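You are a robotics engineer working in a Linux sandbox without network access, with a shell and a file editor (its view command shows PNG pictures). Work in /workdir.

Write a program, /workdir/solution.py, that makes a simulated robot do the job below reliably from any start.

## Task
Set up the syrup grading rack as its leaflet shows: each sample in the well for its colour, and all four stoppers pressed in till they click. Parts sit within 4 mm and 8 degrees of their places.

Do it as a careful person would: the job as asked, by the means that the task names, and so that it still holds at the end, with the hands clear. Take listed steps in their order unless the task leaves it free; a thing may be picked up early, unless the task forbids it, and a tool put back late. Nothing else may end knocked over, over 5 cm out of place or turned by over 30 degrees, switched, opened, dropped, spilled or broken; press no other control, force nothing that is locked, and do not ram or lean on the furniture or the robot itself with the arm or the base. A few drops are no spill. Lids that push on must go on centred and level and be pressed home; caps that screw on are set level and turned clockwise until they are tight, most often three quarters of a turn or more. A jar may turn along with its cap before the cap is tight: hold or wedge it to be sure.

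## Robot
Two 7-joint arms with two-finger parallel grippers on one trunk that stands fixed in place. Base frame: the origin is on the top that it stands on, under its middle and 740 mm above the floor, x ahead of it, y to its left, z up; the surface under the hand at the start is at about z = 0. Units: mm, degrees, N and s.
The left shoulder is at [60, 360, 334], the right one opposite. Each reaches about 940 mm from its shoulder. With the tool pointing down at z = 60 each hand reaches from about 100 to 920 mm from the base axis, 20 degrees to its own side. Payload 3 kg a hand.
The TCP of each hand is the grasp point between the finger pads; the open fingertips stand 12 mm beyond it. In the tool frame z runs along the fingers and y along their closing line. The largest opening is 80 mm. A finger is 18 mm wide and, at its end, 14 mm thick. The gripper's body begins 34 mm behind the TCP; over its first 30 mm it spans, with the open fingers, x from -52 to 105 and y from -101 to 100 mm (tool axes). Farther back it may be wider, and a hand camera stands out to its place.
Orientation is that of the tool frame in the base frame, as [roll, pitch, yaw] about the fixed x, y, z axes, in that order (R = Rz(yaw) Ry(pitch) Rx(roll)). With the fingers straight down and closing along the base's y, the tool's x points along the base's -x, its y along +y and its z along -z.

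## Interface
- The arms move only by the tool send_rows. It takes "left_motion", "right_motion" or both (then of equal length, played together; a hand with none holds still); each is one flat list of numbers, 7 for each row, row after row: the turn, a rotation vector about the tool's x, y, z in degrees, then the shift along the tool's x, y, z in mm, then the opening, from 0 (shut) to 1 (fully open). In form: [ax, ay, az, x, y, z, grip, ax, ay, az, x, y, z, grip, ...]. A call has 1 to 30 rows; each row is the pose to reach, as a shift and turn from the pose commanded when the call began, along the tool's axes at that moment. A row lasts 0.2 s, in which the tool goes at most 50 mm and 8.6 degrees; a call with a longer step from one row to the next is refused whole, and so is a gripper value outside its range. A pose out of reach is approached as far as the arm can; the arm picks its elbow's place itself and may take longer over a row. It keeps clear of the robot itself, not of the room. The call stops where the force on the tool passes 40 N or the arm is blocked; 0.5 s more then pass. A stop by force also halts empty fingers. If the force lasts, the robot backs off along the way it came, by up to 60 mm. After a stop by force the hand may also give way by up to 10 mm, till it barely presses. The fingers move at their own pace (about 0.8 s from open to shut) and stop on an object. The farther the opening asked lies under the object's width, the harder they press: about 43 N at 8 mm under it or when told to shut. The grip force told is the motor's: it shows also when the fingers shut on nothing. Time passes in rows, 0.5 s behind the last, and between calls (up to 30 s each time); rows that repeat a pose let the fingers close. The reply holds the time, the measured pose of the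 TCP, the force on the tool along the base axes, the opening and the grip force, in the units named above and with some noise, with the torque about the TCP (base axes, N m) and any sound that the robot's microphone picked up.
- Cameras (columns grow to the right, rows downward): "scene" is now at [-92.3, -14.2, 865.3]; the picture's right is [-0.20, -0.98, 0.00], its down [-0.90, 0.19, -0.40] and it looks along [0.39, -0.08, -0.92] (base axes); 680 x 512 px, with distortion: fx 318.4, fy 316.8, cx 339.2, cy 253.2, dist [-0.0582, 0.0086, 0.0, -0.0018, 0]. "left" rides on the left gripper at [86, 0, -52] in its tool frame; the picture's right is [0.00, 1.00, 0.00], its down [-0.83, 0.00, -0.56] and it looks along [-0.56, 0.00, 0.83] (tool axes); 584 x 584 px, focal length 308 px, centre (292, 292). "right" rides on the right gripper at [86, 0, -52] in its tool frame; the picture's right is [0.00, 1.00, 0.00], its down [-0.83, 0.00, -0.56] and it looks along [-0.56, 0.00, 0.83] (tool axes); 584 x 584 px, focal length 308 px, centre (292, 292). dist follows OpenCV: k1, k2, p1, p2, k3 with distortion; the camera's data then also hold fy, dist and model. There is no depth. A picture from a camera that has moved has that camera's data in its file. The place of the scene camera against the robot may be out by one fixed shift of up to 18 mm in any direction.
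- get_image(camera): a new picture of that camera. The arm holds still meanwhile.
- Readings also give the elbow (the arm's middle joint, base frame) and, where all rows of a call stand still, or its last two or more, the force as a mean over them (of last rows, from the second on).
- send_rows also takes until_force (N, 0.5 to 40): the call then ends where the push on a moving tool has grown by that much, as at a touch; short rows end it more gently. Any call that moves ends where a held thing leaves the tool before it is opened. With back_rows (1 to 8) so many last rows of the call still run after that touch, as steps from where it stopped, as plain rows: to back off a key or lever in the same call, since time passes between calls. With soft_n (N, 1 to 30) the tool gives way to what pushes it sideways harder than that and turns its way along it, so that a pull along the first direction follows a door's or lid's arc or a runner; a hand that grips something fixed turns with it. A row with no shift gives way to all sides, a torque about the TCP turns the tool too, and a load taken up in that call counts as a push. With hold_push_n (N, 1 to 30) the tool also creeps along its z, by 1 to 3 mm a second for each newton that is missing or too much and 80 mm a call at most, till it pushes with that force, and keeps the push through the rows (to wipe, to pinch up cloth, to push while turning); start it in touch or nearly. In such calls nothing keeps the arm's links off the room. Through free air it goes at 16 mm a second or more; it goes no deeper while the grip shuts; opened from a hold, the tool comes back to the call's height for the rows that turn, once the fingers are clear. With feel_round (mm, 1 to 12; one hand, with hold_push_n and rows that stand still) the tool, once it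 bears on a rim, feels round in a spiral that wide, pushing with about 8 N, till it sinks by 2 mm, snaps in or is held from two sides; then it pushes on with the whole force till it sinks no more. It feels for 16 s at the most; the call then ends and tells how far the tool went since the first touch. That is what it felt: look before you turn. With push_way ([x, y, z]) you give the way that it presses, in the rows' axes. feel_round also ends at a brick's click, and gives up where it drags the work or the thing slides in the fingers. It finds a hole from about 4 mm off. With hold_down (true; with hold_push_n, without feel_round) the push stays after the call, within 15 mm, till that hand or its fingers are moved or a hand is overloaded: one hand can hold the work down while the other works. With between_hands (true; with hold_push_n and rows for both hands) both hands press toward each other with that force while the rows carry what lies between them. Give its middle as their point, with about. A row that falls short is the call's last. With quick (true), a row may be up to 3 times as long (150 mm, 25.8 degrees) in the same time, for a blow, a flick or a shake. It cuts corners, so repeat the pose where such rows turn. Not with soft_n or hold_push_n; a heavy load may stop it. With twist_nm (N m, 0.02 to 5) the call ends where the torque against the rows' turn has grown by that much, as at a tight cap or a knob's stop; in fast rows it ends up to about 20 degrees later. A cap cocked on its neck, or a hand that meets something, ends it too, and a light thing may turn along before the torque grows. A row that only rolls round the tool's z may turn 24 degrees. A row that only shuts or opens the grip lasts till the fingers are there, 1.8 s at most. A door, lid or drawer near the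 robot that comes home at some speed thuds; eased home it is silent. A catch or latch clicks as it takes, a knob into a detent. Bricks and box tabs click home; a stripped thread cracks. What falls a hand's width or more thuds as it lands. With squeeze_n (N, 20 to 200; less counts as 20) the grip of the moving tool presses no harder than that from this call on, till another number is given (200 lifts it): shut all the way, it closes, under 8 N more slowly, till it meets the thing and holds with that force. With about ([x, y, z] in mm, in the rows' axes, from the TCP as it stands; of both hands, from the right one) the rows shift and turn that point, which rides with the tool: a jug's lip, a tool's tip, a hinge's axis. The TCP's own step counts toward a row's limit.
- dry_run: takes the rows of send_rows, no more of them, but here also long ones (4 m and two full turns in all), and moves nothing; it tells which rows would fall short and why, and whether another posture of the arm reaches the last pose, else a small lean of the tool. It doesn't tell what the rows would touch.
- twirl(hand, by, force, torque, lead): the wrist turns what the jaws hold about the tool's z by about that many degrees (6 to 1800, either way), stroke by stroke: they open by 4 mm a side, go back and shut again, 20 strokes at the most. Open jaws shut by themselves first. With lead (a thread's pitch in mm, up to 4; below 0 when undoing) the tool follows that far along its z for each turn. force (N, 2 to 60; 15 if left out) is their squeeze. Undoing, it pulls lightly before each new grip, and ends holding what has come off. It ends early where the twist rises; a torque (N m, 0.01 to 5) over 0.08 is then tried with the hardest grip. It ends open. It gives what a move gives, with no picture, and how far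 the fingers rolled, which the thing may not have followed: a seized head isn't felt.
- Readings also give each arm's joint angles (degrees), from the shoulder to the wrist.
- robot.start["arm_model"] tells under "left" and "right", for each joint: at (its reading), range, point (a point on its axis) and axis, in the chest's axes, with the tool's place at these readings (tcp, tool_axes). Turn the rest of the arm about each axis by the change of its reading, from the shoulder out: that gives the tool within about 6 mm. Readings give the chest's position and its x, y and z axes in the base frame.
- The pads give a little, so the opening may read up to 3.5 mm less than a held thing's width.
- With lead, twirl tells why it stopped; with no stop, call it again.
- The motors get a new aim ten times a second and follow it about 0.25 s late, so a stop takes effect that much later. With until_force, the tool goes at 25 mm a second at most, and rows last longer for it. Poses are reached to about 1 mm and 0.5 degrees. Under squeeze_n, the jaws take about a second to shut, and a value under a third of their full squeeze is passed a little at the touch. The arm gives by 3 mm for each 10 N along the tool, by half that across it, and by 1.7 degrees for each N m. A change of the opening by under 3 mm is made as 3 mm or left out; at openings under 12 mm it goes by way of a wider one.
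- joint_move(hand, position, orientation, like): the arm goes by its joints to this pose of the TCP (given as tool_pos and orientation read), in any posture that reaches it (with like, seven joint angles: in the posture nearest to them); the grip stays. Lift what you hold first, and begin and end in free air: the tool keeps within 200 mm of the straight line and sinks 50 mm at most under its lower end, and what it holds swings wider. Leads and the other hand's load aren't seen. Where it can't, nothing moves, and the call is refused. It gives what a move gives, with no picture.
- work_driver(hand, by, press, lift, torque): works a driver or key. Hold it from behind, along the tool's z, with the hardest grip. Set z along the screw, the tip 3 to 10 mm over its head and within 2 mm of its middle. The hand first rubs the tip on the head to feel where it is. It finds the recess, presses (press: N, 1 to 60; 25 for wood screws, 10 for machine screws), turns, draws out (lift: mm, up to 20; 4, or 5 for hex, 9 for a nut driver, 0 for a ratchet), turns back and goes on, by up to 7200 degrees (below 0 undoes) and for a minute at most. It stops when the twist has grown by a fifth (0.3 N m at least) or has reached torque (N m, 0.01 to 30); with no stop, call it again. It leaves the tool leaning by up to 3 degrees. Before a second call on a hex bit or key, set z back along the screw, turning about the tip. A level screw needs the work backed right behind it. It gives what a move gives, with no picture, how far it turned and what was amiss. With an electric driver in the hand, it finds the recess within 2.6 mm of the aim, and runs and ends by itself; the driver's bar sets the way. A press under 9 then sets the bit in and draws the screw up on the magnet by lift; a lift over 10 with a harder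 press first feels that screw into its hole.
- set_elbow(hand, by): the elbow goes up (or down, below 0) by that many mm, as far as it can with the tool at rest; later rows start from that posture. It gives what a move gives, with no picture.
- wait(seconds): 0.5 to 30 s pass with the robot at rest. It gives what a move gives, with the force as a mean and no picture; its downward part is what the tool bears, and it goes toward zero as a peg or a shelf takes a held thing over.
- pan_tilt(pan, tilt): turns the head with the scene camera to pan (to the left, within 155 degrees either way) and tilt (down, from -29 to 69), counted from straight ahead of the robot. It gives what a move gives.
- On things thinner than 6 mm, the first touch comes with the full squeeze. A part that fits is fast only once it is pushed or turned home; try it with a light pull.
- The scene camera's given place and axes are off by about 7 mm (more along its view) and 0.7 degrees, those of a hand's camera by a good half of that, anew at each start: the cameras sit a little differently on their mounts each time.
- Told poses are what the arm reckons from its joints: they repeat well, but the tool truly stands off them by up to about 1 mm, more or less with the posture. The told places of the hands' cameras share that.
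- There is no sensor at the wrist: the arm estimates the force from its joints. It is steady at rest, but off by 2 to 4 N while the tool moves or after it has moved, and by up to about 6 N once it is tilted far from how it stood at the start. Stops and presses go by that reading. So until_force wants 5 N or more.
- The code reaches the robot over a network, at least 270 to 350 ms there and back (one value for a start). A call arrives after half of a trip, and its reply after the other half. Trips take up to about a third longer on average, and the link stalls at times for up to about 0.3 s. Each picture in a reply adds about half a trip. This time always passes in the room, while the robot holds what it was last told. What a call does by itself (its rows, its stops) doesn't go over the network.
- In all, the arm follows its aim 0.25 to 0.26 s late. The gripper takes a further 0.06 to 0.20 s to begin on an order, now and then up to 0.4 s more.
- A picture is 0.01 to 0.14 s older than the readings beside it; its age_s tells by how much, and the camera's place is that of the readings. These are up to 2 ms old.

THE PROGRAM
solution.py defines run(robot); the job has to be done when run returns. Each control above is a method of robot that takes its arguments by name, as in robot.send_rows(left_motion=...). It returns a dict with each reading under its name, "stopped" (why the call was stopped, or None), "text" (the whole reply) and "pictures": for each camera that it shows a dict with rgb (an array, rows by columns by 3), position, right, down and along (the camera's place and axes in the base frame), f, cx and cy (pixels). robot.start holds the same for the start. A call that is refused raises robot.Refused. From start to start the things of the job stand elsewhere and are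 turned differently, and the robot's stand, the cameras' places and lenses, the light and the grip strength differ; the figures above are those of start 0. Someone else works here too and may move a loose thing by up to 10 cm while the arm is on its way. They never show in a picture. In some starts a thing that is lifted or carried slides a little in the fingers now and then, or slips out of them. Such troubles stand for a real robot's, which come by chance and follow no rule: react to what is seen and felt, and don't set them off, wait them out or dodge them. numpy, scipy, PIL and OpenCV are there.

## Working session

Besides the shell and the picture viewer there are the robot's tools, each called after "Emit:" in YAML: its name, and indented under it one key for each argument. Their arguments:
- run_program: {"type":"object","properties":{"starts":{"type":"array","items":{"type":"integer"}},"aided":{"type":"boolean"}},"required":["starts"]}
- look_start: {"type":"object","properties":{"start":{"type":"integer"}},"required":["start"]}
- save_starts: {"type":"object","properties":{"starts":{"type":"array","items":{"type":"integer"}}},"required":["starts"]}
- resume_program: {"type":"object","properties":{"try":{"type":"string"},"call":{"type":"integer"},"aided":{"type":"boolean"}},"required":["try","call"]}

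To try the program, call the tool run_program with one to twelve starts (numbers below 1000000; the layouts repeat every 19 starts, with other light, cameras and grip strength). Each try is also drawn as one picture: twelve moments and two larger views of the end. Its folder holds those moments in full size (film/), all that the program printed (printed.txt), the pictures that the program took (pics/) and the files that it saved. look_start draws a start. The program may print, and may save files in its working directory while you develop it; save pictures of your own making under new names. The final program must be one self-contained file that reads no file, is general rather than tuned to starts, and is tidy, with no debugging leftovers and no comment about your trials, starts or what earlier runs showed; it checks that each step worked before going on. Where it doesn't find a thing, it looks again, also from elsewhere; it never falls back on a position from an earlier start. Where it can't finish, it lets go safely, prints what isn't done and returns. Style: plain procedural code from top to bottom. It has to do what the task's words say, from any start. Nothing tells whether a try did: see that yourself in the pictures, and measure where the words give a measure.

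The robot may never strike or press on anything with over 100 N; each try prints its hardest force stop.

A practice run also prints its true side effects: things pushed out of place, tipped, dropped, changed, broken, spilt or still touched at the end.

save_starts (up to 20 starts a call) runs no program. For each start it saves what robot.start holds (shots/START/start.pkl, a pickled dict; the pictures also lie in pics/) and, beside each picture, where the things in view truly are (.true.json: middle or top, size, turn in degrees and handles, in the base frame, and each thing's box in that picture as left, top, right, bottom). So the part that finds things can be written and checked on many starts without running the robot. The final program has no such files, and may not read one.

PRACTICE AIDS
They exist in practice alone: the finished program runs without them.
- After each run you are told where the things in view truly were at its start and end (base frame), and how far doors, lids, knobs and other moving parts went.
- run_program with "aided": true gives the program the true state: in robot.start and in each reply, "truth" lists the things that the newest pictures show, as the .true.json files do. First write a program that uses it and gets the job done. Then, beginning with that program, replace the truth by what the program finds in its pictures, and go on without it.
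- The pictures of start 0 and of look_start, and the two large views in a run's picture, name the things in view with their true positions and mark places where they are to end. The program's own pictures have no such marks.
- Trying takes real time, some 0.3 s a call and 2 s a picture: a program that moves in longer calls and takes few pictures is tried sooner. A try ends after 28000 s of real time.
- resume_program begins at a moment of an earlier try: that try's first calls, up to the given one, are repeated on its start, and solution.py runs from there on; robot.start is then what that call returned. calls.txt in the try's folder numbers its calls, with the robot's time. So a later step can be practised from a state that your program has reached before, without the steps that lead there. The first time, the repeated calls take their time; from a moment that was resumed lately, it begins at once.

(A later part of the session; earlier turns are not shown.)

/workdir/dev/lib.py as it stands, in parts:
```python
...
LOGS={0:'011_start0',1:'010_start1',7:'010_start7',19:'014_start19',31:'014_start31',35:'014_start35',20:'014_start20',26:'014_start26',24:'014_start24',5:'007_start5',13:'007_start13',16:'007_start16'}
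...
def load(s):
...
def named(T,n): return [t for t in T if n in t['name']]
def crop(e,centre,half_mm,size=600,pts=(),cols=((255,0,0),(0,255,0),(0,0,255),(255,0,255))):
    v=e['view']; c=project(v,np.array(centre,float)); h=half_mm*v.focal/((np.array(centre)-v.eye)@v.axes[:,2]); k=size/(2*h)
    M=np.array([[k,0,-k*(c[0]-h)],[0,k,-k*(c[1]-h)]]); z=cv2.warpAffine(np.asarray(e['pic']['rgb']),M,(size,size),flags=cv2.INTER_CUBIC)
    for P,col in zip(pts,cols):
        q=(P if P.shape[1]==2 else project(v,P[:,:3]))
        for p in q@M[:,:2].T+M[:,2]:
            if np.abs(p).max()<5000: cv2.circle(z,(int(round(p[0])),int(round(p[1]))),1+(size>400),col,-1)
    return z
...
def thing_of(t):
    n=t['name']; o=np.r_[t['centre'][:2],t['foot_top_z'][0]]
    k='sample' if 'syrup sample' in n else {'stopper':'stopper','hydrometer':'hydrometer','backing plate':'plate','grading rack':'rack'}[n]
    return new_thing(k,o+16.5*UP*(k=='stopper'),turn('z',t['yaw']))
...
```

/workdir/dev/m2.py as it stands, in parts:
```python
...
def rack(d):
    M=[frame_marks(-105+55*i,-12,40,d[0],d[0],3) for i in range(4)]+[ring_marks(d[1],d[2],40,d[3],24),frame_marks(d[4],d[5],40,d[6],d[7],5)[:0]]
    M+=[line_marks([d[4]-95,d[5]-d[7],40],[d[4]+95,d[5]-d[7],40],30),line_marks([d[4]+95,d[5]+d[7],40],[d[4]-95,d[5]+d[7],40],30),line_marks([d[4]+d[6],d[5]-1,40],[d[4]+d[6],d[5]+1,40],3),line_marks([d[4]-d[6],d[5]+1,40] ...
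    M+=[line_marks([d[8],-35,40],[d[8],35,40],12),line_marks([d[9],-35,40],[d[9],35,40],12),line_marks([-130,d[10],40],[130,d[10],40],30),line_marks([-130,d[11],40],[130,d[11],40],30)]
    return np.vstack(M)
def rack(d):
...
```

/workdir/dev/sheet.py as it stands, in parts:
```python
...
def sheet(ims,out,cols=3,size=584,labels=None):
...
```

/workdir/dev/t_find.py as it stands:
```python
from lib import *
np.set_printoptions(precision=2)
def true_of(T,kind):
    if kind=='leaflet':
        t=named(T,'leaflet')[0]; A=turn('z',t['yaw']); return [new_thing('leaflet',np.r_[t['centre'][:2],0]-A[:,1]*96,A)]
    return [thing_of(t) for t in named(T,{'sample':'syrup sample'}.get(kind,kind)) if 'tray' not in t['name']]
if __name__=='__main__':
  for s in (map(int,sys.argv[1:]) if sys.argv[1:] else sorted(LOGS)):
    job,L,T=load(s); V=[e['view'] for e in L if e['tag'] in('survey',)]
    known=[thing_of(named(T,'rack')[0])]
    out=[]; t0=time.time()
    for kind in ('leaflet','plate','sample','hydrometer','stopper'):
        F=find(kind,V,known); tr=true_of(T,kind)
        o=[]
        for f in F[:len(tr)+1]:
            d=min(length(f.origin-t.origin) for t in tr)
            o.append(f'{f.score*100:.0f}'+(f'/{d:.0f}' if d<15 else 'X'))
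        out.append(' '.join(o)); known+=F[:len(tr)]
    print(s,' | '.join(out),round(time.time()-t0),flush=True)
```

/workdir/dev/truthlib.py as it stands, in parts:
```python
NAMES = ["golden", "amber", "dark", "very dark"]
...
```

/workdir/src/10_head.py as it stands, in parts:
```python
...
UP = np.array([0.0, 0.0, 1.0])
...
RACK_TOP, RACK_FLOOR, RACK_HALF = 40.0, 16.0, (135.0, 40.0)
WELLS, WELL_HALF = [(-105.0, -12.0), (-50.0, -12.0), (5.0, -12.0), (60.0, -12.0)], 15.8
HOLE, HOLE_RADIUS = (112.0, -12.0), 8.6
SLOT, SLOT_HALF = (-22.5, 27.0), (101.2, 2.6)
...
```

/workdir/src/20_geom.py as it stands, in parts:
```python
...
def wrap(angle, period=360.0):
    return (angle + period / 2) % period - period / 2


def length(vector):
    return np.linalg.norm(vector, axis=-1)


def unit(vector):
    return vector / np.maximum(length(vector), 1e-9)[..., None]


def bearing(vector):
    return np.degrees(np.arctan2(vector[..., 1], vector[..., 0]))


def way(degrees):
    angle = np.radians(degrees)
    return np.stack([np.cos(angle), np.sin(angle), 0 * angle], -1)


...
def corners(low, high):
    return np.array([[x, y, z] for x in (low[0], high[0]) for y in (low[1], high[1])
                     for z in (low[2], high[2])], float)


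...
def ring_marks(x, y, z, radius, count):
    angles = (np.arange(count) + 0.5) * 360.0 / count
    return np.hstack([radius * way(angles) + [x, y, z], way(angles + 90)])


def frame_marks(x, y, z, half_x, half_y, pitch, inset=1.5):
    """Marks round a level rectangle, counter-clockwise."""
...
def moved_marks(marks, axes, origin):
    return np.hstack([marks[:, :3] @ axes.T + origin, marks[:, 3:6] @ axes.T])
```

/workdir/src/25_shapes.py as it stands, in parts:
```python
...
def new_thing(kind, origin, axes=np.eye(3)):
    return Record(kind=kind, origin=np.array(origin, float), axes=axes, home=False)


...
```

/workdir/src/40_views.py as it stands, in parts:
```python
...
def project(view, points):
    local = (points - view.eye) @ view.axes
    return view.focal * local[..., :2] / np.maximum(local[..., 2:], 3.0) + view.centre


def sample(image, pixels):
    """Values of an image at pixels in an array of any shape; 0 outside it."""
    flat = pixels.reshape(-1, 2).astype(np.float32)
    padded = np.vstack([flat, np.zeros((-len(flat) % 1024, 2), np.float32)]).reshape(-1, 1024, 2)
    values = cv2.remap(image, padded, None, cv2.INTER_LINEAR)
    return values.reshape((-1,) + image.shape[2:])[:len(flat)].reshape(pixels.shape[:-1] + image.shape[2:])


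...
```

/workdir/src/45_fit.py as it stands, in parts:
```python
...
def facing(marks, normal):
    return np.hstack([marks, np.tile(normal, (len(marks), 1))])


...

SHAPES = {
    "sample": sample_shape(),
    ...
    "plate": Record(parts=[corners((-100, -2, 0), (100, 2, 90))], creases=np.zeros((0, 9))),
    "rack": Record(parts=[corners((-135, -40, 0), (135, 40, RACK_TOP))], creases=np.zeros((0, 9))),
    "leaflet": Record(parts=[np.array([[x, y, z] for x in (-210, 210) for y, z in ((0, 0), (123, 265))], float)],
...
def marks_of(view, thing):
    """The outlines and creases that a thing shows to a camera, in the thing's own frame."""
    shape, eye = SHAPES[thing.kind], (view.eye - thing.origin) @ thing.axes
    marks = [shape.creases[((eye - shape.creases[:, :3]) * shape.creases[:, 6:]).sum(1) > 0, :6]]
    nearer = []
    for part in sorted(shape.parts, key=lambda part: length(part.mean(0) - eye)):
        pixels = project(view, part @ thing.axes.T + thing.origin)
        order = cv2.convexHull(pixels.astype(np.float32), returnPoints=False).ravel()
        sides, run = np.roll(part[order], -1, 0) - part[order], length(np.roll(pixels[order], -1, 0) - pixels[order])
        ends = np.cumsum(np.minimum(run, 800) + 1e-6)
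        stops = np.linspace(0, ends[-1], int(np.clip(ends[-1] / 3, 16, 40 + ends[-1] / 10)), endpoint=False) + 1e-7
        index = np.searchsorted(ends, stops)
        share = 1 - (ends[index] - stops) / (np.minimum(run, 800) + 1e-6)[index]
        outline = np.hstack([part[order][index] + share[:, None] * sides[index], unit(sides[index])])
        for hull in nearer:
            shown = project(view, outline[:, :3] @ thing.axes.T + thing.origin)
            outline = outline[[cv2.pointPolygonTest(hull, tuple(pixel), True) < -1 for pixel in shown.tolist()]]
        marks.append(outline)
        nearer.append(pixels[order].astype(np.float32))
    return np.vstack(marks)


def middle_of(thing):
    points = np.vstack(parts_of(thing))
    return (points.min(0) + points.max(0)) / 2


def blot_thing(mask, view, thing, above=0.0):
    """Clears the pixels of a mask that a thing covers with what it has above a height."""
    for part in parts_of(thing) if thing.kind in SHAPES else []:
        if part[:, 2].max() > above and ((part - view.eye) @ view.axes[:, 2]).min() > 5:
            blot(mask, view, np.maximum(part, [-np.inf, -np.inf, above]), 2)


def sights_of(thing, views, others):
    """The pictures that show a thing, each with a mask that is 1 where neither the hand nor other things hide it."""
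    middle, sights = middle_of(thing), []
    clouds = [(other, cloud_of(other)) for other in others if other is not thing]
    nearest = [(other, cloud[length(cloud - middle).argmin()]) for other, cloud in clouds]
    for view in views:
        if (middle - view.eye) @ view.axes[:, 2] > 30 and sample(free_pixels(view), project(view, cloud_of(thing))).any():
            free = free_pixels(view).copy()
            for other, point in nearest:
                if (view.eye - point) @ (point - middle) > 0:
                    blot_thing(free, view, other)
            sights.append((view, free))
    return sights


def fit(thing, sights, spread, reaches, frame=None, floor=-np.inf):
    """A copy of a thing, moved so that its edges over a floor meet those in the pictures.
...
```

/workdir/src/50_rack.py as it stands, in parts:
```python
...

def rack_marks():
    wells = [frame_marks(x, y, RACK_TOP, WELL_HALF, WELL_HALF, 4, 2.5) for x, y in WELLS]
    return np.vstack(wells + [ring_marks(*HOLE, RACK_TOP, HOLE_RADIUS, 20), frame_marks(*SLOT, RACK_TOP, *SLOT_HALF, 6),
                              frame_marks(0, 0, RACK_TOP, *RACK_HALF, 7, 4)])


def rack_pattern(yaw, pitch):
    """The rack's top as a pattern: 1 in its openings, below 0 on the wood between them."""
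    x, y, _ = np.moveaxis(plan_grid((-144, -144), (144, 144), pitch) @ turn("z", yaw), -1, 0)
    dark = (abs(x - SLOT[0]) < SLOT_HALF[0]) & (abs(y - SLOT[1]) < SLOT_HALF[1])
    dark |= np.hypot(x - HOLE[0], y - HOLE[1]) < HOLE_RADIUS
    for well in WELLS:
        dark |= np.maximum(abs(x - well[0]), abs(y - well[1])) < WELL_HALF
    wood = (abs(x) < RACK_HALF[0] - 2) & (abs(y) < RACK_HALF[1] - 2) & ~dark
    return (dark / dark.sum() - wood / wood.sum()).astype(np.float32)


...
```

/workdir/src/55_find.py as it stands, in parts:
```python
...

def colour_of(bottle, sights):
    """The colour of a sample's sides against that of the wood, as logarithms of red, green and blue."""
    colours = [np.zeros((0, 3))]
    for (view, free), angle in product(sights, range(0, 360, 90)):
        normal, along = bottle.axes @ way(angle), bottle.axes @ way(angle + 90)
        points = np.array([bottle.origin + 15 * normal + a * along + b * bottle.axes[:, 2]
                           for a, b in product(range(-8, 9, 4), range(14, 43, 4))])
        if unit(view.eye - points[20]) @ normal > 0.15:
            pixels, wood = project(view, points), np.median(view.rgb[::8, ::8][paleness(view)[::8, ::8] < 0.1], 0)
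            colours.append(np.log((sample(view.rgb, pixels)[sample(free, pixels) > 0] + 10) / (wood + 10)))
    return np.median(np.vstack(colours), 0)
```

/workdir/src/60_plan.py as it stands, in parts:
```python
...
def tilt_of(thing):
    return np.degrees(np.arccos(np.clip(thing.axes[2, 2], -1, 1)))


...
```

View /tmp/a.png

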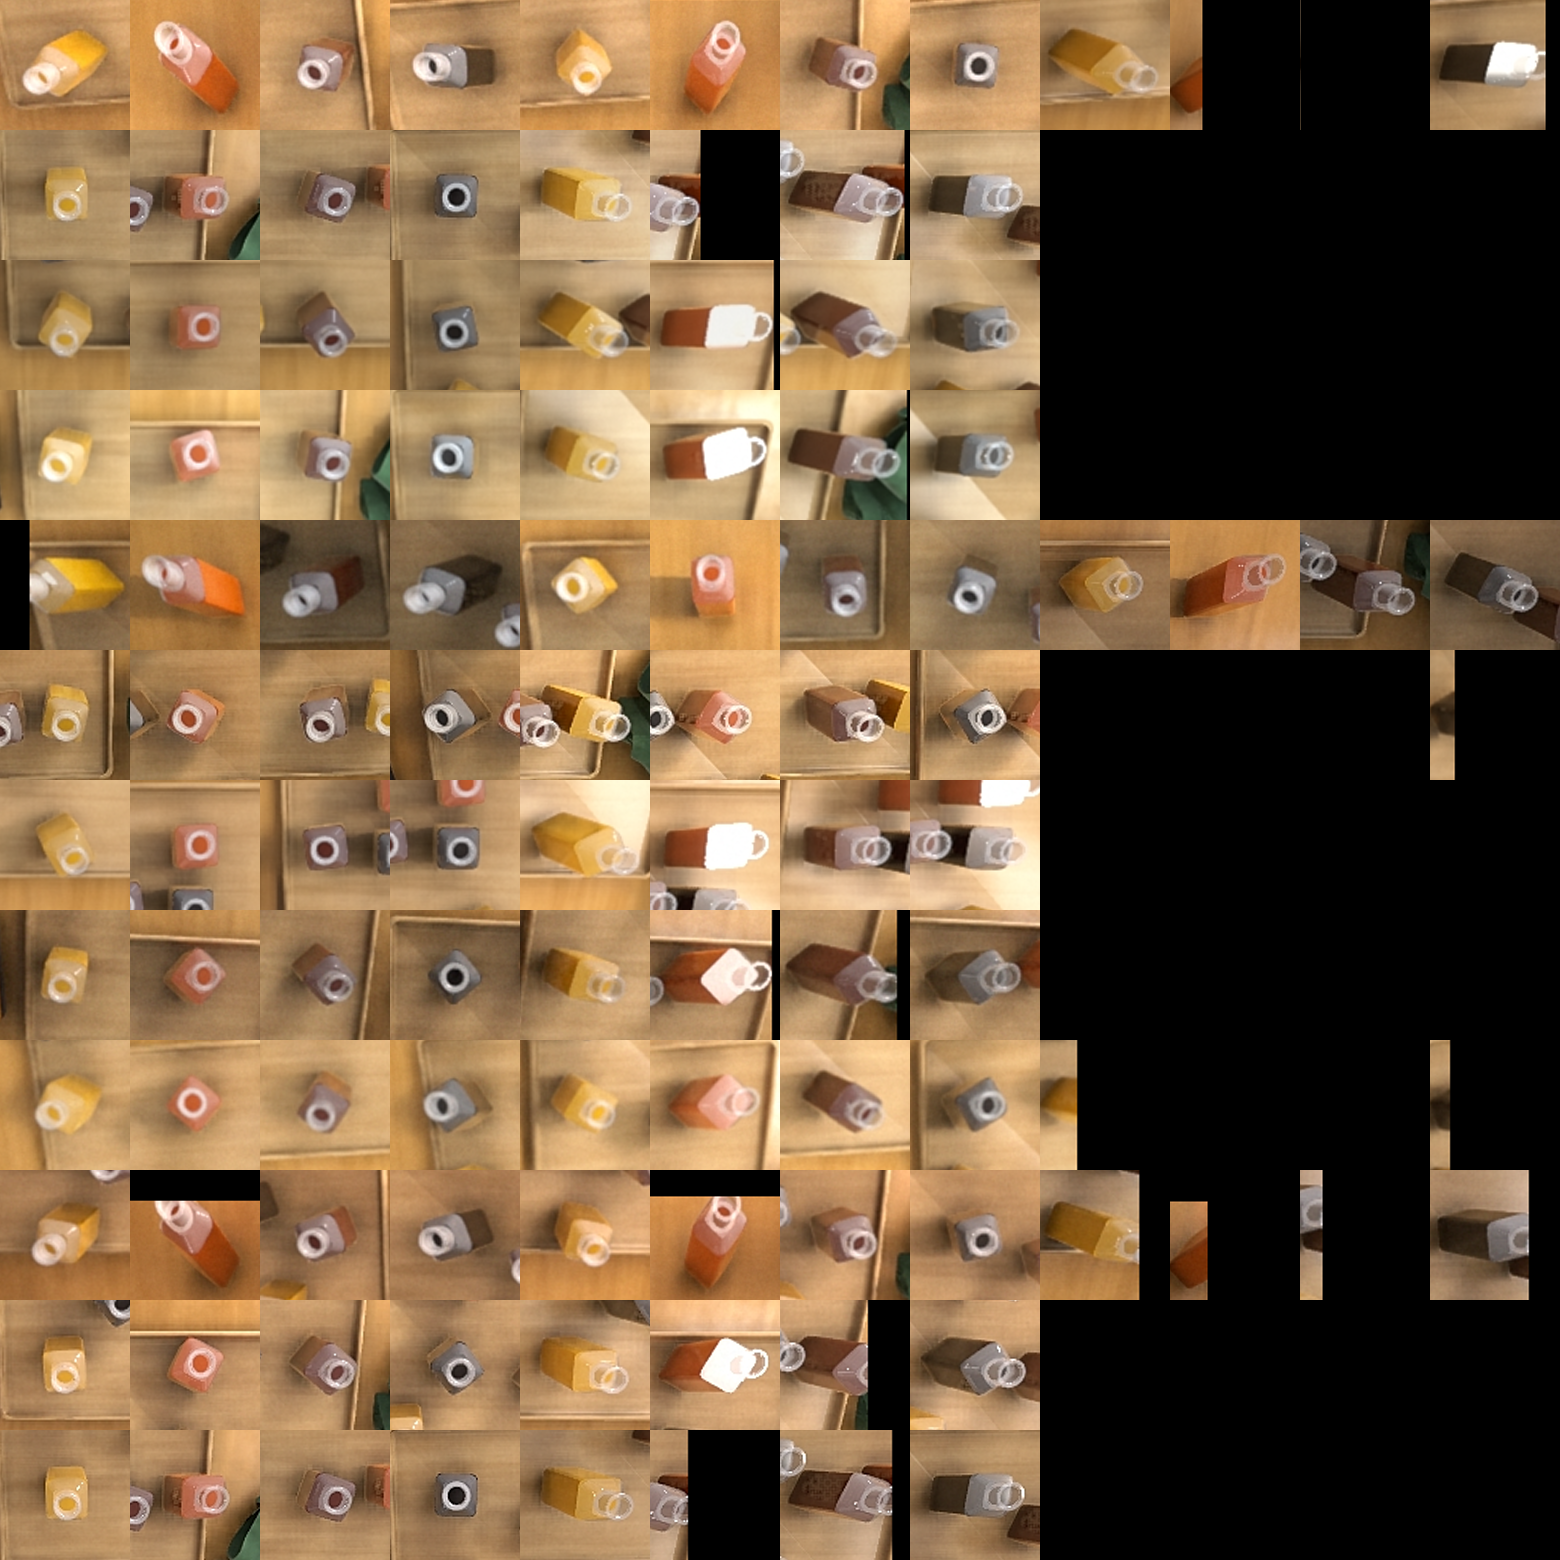

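```bash
cd /workdir; python3 - <<'E'
p='src/55_find.py'; s=open(p).read()
a=s.index('def colour_of')
s=s[:a]+'''def hue_of(bottle, sights):
    """The hue of a sample's shoulder as logarithms of red over green and green over blue, without glints."""
    normals = way(np.arange(0.0, 360.0, 10.0)) @ bottle.axes.T
    points, hues = bottle.origin + 13 * normals + 53 * bottle.axes[:, 2], [np.zeros((0, 2))]
    for view, free in sights:
        pixels = project(view, points)
        shown = (sample(free, pixels) > 0) & (normals @ unit(view.eye - points.mean(0)) > -0.15)
        colours = sample(view.rgb, pixels)[shown]
        hues.append(-np.diff(np.log(colours[colours.min(1) < 190] + 10), axis=1))
    return np.median(np.vstack(hues), 0)
'''
open(p,'w').write(s)
E
cd dev; cat > t.py <<'E'
from t_find import *
R=[]
for s in sorted(LOGS):
    job,L,T=load(s); V=[e['view'] for e in L if e['tag'] in('survey',)]
    S=[thing_of([t for t in T if t['name']==n+' syrup sample'][0]) for n in NAMES]
    R.append([hue_of(x,sights_of(x,V,S)) for x in S])
R=np.array(R); print(R.min(0),R.max(0),sep='\n'); d=R-R[:,3:]; print(d.min(0),d.max(0),d.mean(0),sep='\n')
from itertools import permutations
P=d.mean(0); P=P.round(2)
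for r in R:
    c=sorted((((r[list(p)]-P)**2).sum(),p) for p in permutations(range(4))); print(c[0][1]==(0,1,2,3),round(c[1][0]-c[0][0],3),end=' ')
E
python3 t.py
```

```text
[[ 0.15  0.32]
 [ 0.32  0.12]
 [ 0.09 -0.06]
 [-0.01 -0.04]]
[[0.26 0.55]
 [0.49 0.28]
 [0.27 0.11]
 [0.12 0.12]]
[[ 0.1   0.32]
 [ 0.25  0.11]
 [ 0.05 -0.03]
 [ 0.    0.  ]]
[[0.17 0.48]
 [0.44 0.23]
 [0.17 0.05]
 [0.   0.  ]]
[[0.14 0.41]
 [0.33 0.17]
 [0.11 0.01]
 [0.   0.  ]]
True 0.018 True 0.02 True 0.037 True 0.027 True 0.031 True 0.019 True 0.039 True 0.012 True 0.012 True 0.038 True 0.025 True 0.031 True 0.024 True 0.032 True 0.021 True 0.028 True 0.038 True 0.02 True 0.017 True 0.026 True 0.028 True 0.02 True 0.016 True 0.023 
```

```bash
cd /workdir; python3 - <<'E'
p='src/45_fit.py'; s=open(p).read()
s=s.replace('''SHAPES = {''','''def rack_marks():
    wells = [frame_marks(x, y, RACK_TOP, WELL_HALF, WELL_HALF, 4, 2.5) for x, y in WELLS]
    return np.vstack(wells + [ring_marks(*HOLE, RACK_TOP, HOLE_RADIUS, 20), frame_marks(*SLOT, RACK_TOP, *SLOT_HALF, 6),
                              frame_marks(0, 0, RACK_TOP, *RACK_HALF, 7, 4)])


SHAPES = {''')
s=s.replace('''corners((-135, -40, 0), (135, 40, RACK_TOP))], creases=np.zeros((0, 9)))''','''corners((-135, -40, 0), (135, 40, RACK_TOP))], creases=facing(rack_marks(), UP))''')
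s=s.replace('''    for part in sorted(shape.parts, key''','''    for part in sorted(shape.parts * (thing.kind != "rack"), key''')
s=s.replace('''                if (view.eye - point) @ (point - middle) > 0:
                    blot_thing(free, view, other)''','''                if thing.kind == "rack" or (view.eye - point) @ (point - middle) > 0:
                    blot_thing(free, view, other, RACK_TOP * (thing.kind == "rack"))''')
open(p,'w').write(s)
p='src/50_rack.py'; s=open(p).read()
a=s.index('def rack_marks'); b=s.index('def rack_pattern'); s=s[:a]+s[b:]
open(p,'w').write(s)
E
cd dev; cat > t_over.py <<'E'
from t_find import *
np.set_printoptions(precision=1)
ims=[]
for s in map(int,sys.argv[1:]):
    job,L,T=load(s); placed_=[]
    print('start',s)
    for i,e in enumerate(L):
        if e['tag'][0] not in('over','after'): continue
        v=e['view']; kind=e['tag'][1]; tr=[t for t in e['truth'] if t['name']==e['tag'][2]['name']]
        if not tr or not named(e['truth'],'rack'): continue
        t=min(tr,key=lambda t:length(t['centre']-v.place)); th=thing_of(t); rack=thing_of(named(e['truth'],'rack')[0])
        if e['tag'][0]=='over':
            r=fit(rack,sights_of(rack,[v],placed_+[th]),[3,3,.01,.01,.01,2],(3,2,1.2))
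            g=new_thing(kind,th.origin+2*UP,th.axes); fr=np.array([np.cross(v.tool[:,1],UP),v.tool[:,1],UP]).T
            f=fit(g,sights_of(g,[v],[]),[1,.3,6,.01,1.5,.01],(3,2,1.2),fr)
            o=f"{kind[:4]} rack {(r.origin-rack.origin)[:2]} {wrap(bearing(r.axes[:,0])-bearing(rack.axes[:,0])):.1f} s{r.score:.2f} | hand {(f.origin-th.origin)@fr} t{tilt_of(f):.1f} s{f.score:.2f}"
            if s==int(sys.argv[1]): ims.append(crop(e,middle_of(th),90,380,[moved_marks(marks_of(v,x),x.axes,x.origin) for x in (r,f)]))
        else:
            f=fit(th,sights_of(th,[v],placed_),[1,1,6,.01,.01,1],(3,2,1.2),floor=RACK_TOP+1); placed_.append(th)
            print(o,f"| seat {f.origin-th.origin} s{f.score:.2f}")
sheet(ims,'/tmp/a.png',4,380)
E
python3 t_over.py 0 19 31
```

```text
start 0
samp rack [-1.6 -0.4] 0.2 s0.83 | hand [-0.3  0.5 -0.4] t1.2 s0.57 | seat [-1.  -0.9 -0.7] s0.68
samp rack [-2.  -0.7] 0.4 s0.76 | hand [-0.2  0.7  0.6] t4.0 s0.50 | seat [-1.8 -0.5 -0.9] s0.62
samp rack [-2.1 -0.3] 0.4 s0.77 | hand [-1.5  1.3  1.2] t1.6 s0.33 | seat [-1.  -1.  -0.5] s0.62
samp rack [-1.8  0. ] 0.2 s0.74 | hand [-1.9  0.6  0.6] t2.3 s0.37 | seat [-1.1 -0.5 -0.2] s0.71
stop rack [-1.  1.] 0.2 s0.62 | hand [-2.2 -0.6  2.2] t1.6 s0.64 | seat [ 0.3 -1.  -0.2] s0.78
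stop rack [-1.  -1.4] 0.2 s0.74 | hand [-4.3  0.5  2.1] t2.8 s0.58 | seat [-0.7 -1.3 -0.2] s0.70
stop rack [-0.4 -0.7] 0.1 s0.60 | hand [ 0.2 -0.4  0.6] t0.5 s0.72 | seat [ 0.4 -0.8  0.2] s0.70
hydr rack [-0.4 -1.1] 0.2 s0.82 | hand [ 0.1 -0.   1.2] t0.6 s0.60 | seat [-0.3 -0.9  0.6] s0.74
plat rack [-1.  -0.5] 0.2 s0.72 | hand [1.2 2.3 8.3] t2.3 s0.65 | seat [0.3 0.  0.3] s0.06
start 19
samp rack [1.6 0.4] 0.2 s0.74 | hand [-2.1  0.6  2.1] t1.1 s0.33 | seat [ 1.4 -0.3 -1.1] s0.66
samp rack [ 0.8 -1. ] 0.1 s0.71 | hand [ 1.6 -1.3  1.3] t1.1 s0.39 | seat [ 1.4 -0.1 -0.9] s0.60
samp rack [ 1.1 -0.9] 0.1 s0.73 | hand [-2.3 -0.8  1.5] t2.6 s0.34 | seat [ 0.8  0.5 -1.3] s0.49
samp rack [ 1.3 -0.8] 0.1 s0.71 | hand [ 0.5 -0.9  0.8] t1.9 s0.28 | seat [ 0.8  0.1 -0.9] s0.51
stop rack [-0.8  1.4] 0.2 s0.81 | hand [ 0.3 -0.6  0.5] t0.5 s0.71 | seat [-0.4  0.5 -0.3] s0.71
stop rack [-1.1  1.2] -0.1 s0.61 | hand [-1.5 -0.   0.8] t1.2 s0.52 | seat [-0.6  1.   0.3] s0.65
hydr rack [-0.5  1.4] 0.2 s0.75 | hand [-0.6 -0.3  0.7] t0.2 s0.73 | seat [-0.1  0.3 -0.5] s0.78
plat rack [1.4 0. ] -0.0 s0.59 | hand [ 2.  -1.5  9.3] t0.8 s0.54 | seat [1.1 0.5 9.7] s0.73
start 31
samp rack [0.  0.2] 0.1 s0.79 | hand [-1.9  0.3  0.9] t4.1 s0.40 | seat [-0.4 -0.2  0. ] s0.72
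samp rack [1.5 0. ] -0.1 s0.77 | hand [ 0.  -0.3  1.4] t0.6 s0.45 | seat [ 1.6 -0.8  0.2] s0.74
samp rack [-0.   0.4] 0.1 s0.80 | hand [ 0.6 -0.3  2.1] t1.9 s0.31 | seat [-0.1 -0.2  0. ] s0.73
samp rack [1.3 1.3] 0.2 s0.69 | hand [-0.8 -0.8  0.3] t1.6 s0.43 | seat [ 0.3  1.6 -0.5] s0.76
stop rack [0.8 0.3] -0.1 s0.86 | hand [0.2 0.1 1.4] t0.9 s0.70 | seat [ 0.8 -0.1  1.6] s0.66
stop rack [-0.5  0.7] 0.1 s0.70 | hand [-0.8 -0.   0.7] t0.0 s0.70 | seat [-0.1  0.2  0.4] s0.72
stop rack [0.8 0. ] -0.3 s0.68 | hand [ 0.9 -0.3  1.1] t1.2 s0.70 | seat [ 0.8 -0.3 -0.1] s0.70
stop rack [0.6 0.2] -0.2 s0.77 | hand [ 0.4 -0.   0.1] t1.2 s0.64 | seat [ 0.7 -0.6 -0.5] s0.71
hydr rack [-0.5  0.7] 0.1 s0.73 | hand [ 0.8 -0.1  0.6] t1.6 s0.66 | seat [0.2 0.  0.6] s0.76
plat rack [ 1.9 -0.2] -0.3 s0.41 | hand [ 0.  -0.1 -0.6] t2.1 s0.69 | seat [ 0.1  0.4 -0.6] s0.83
```

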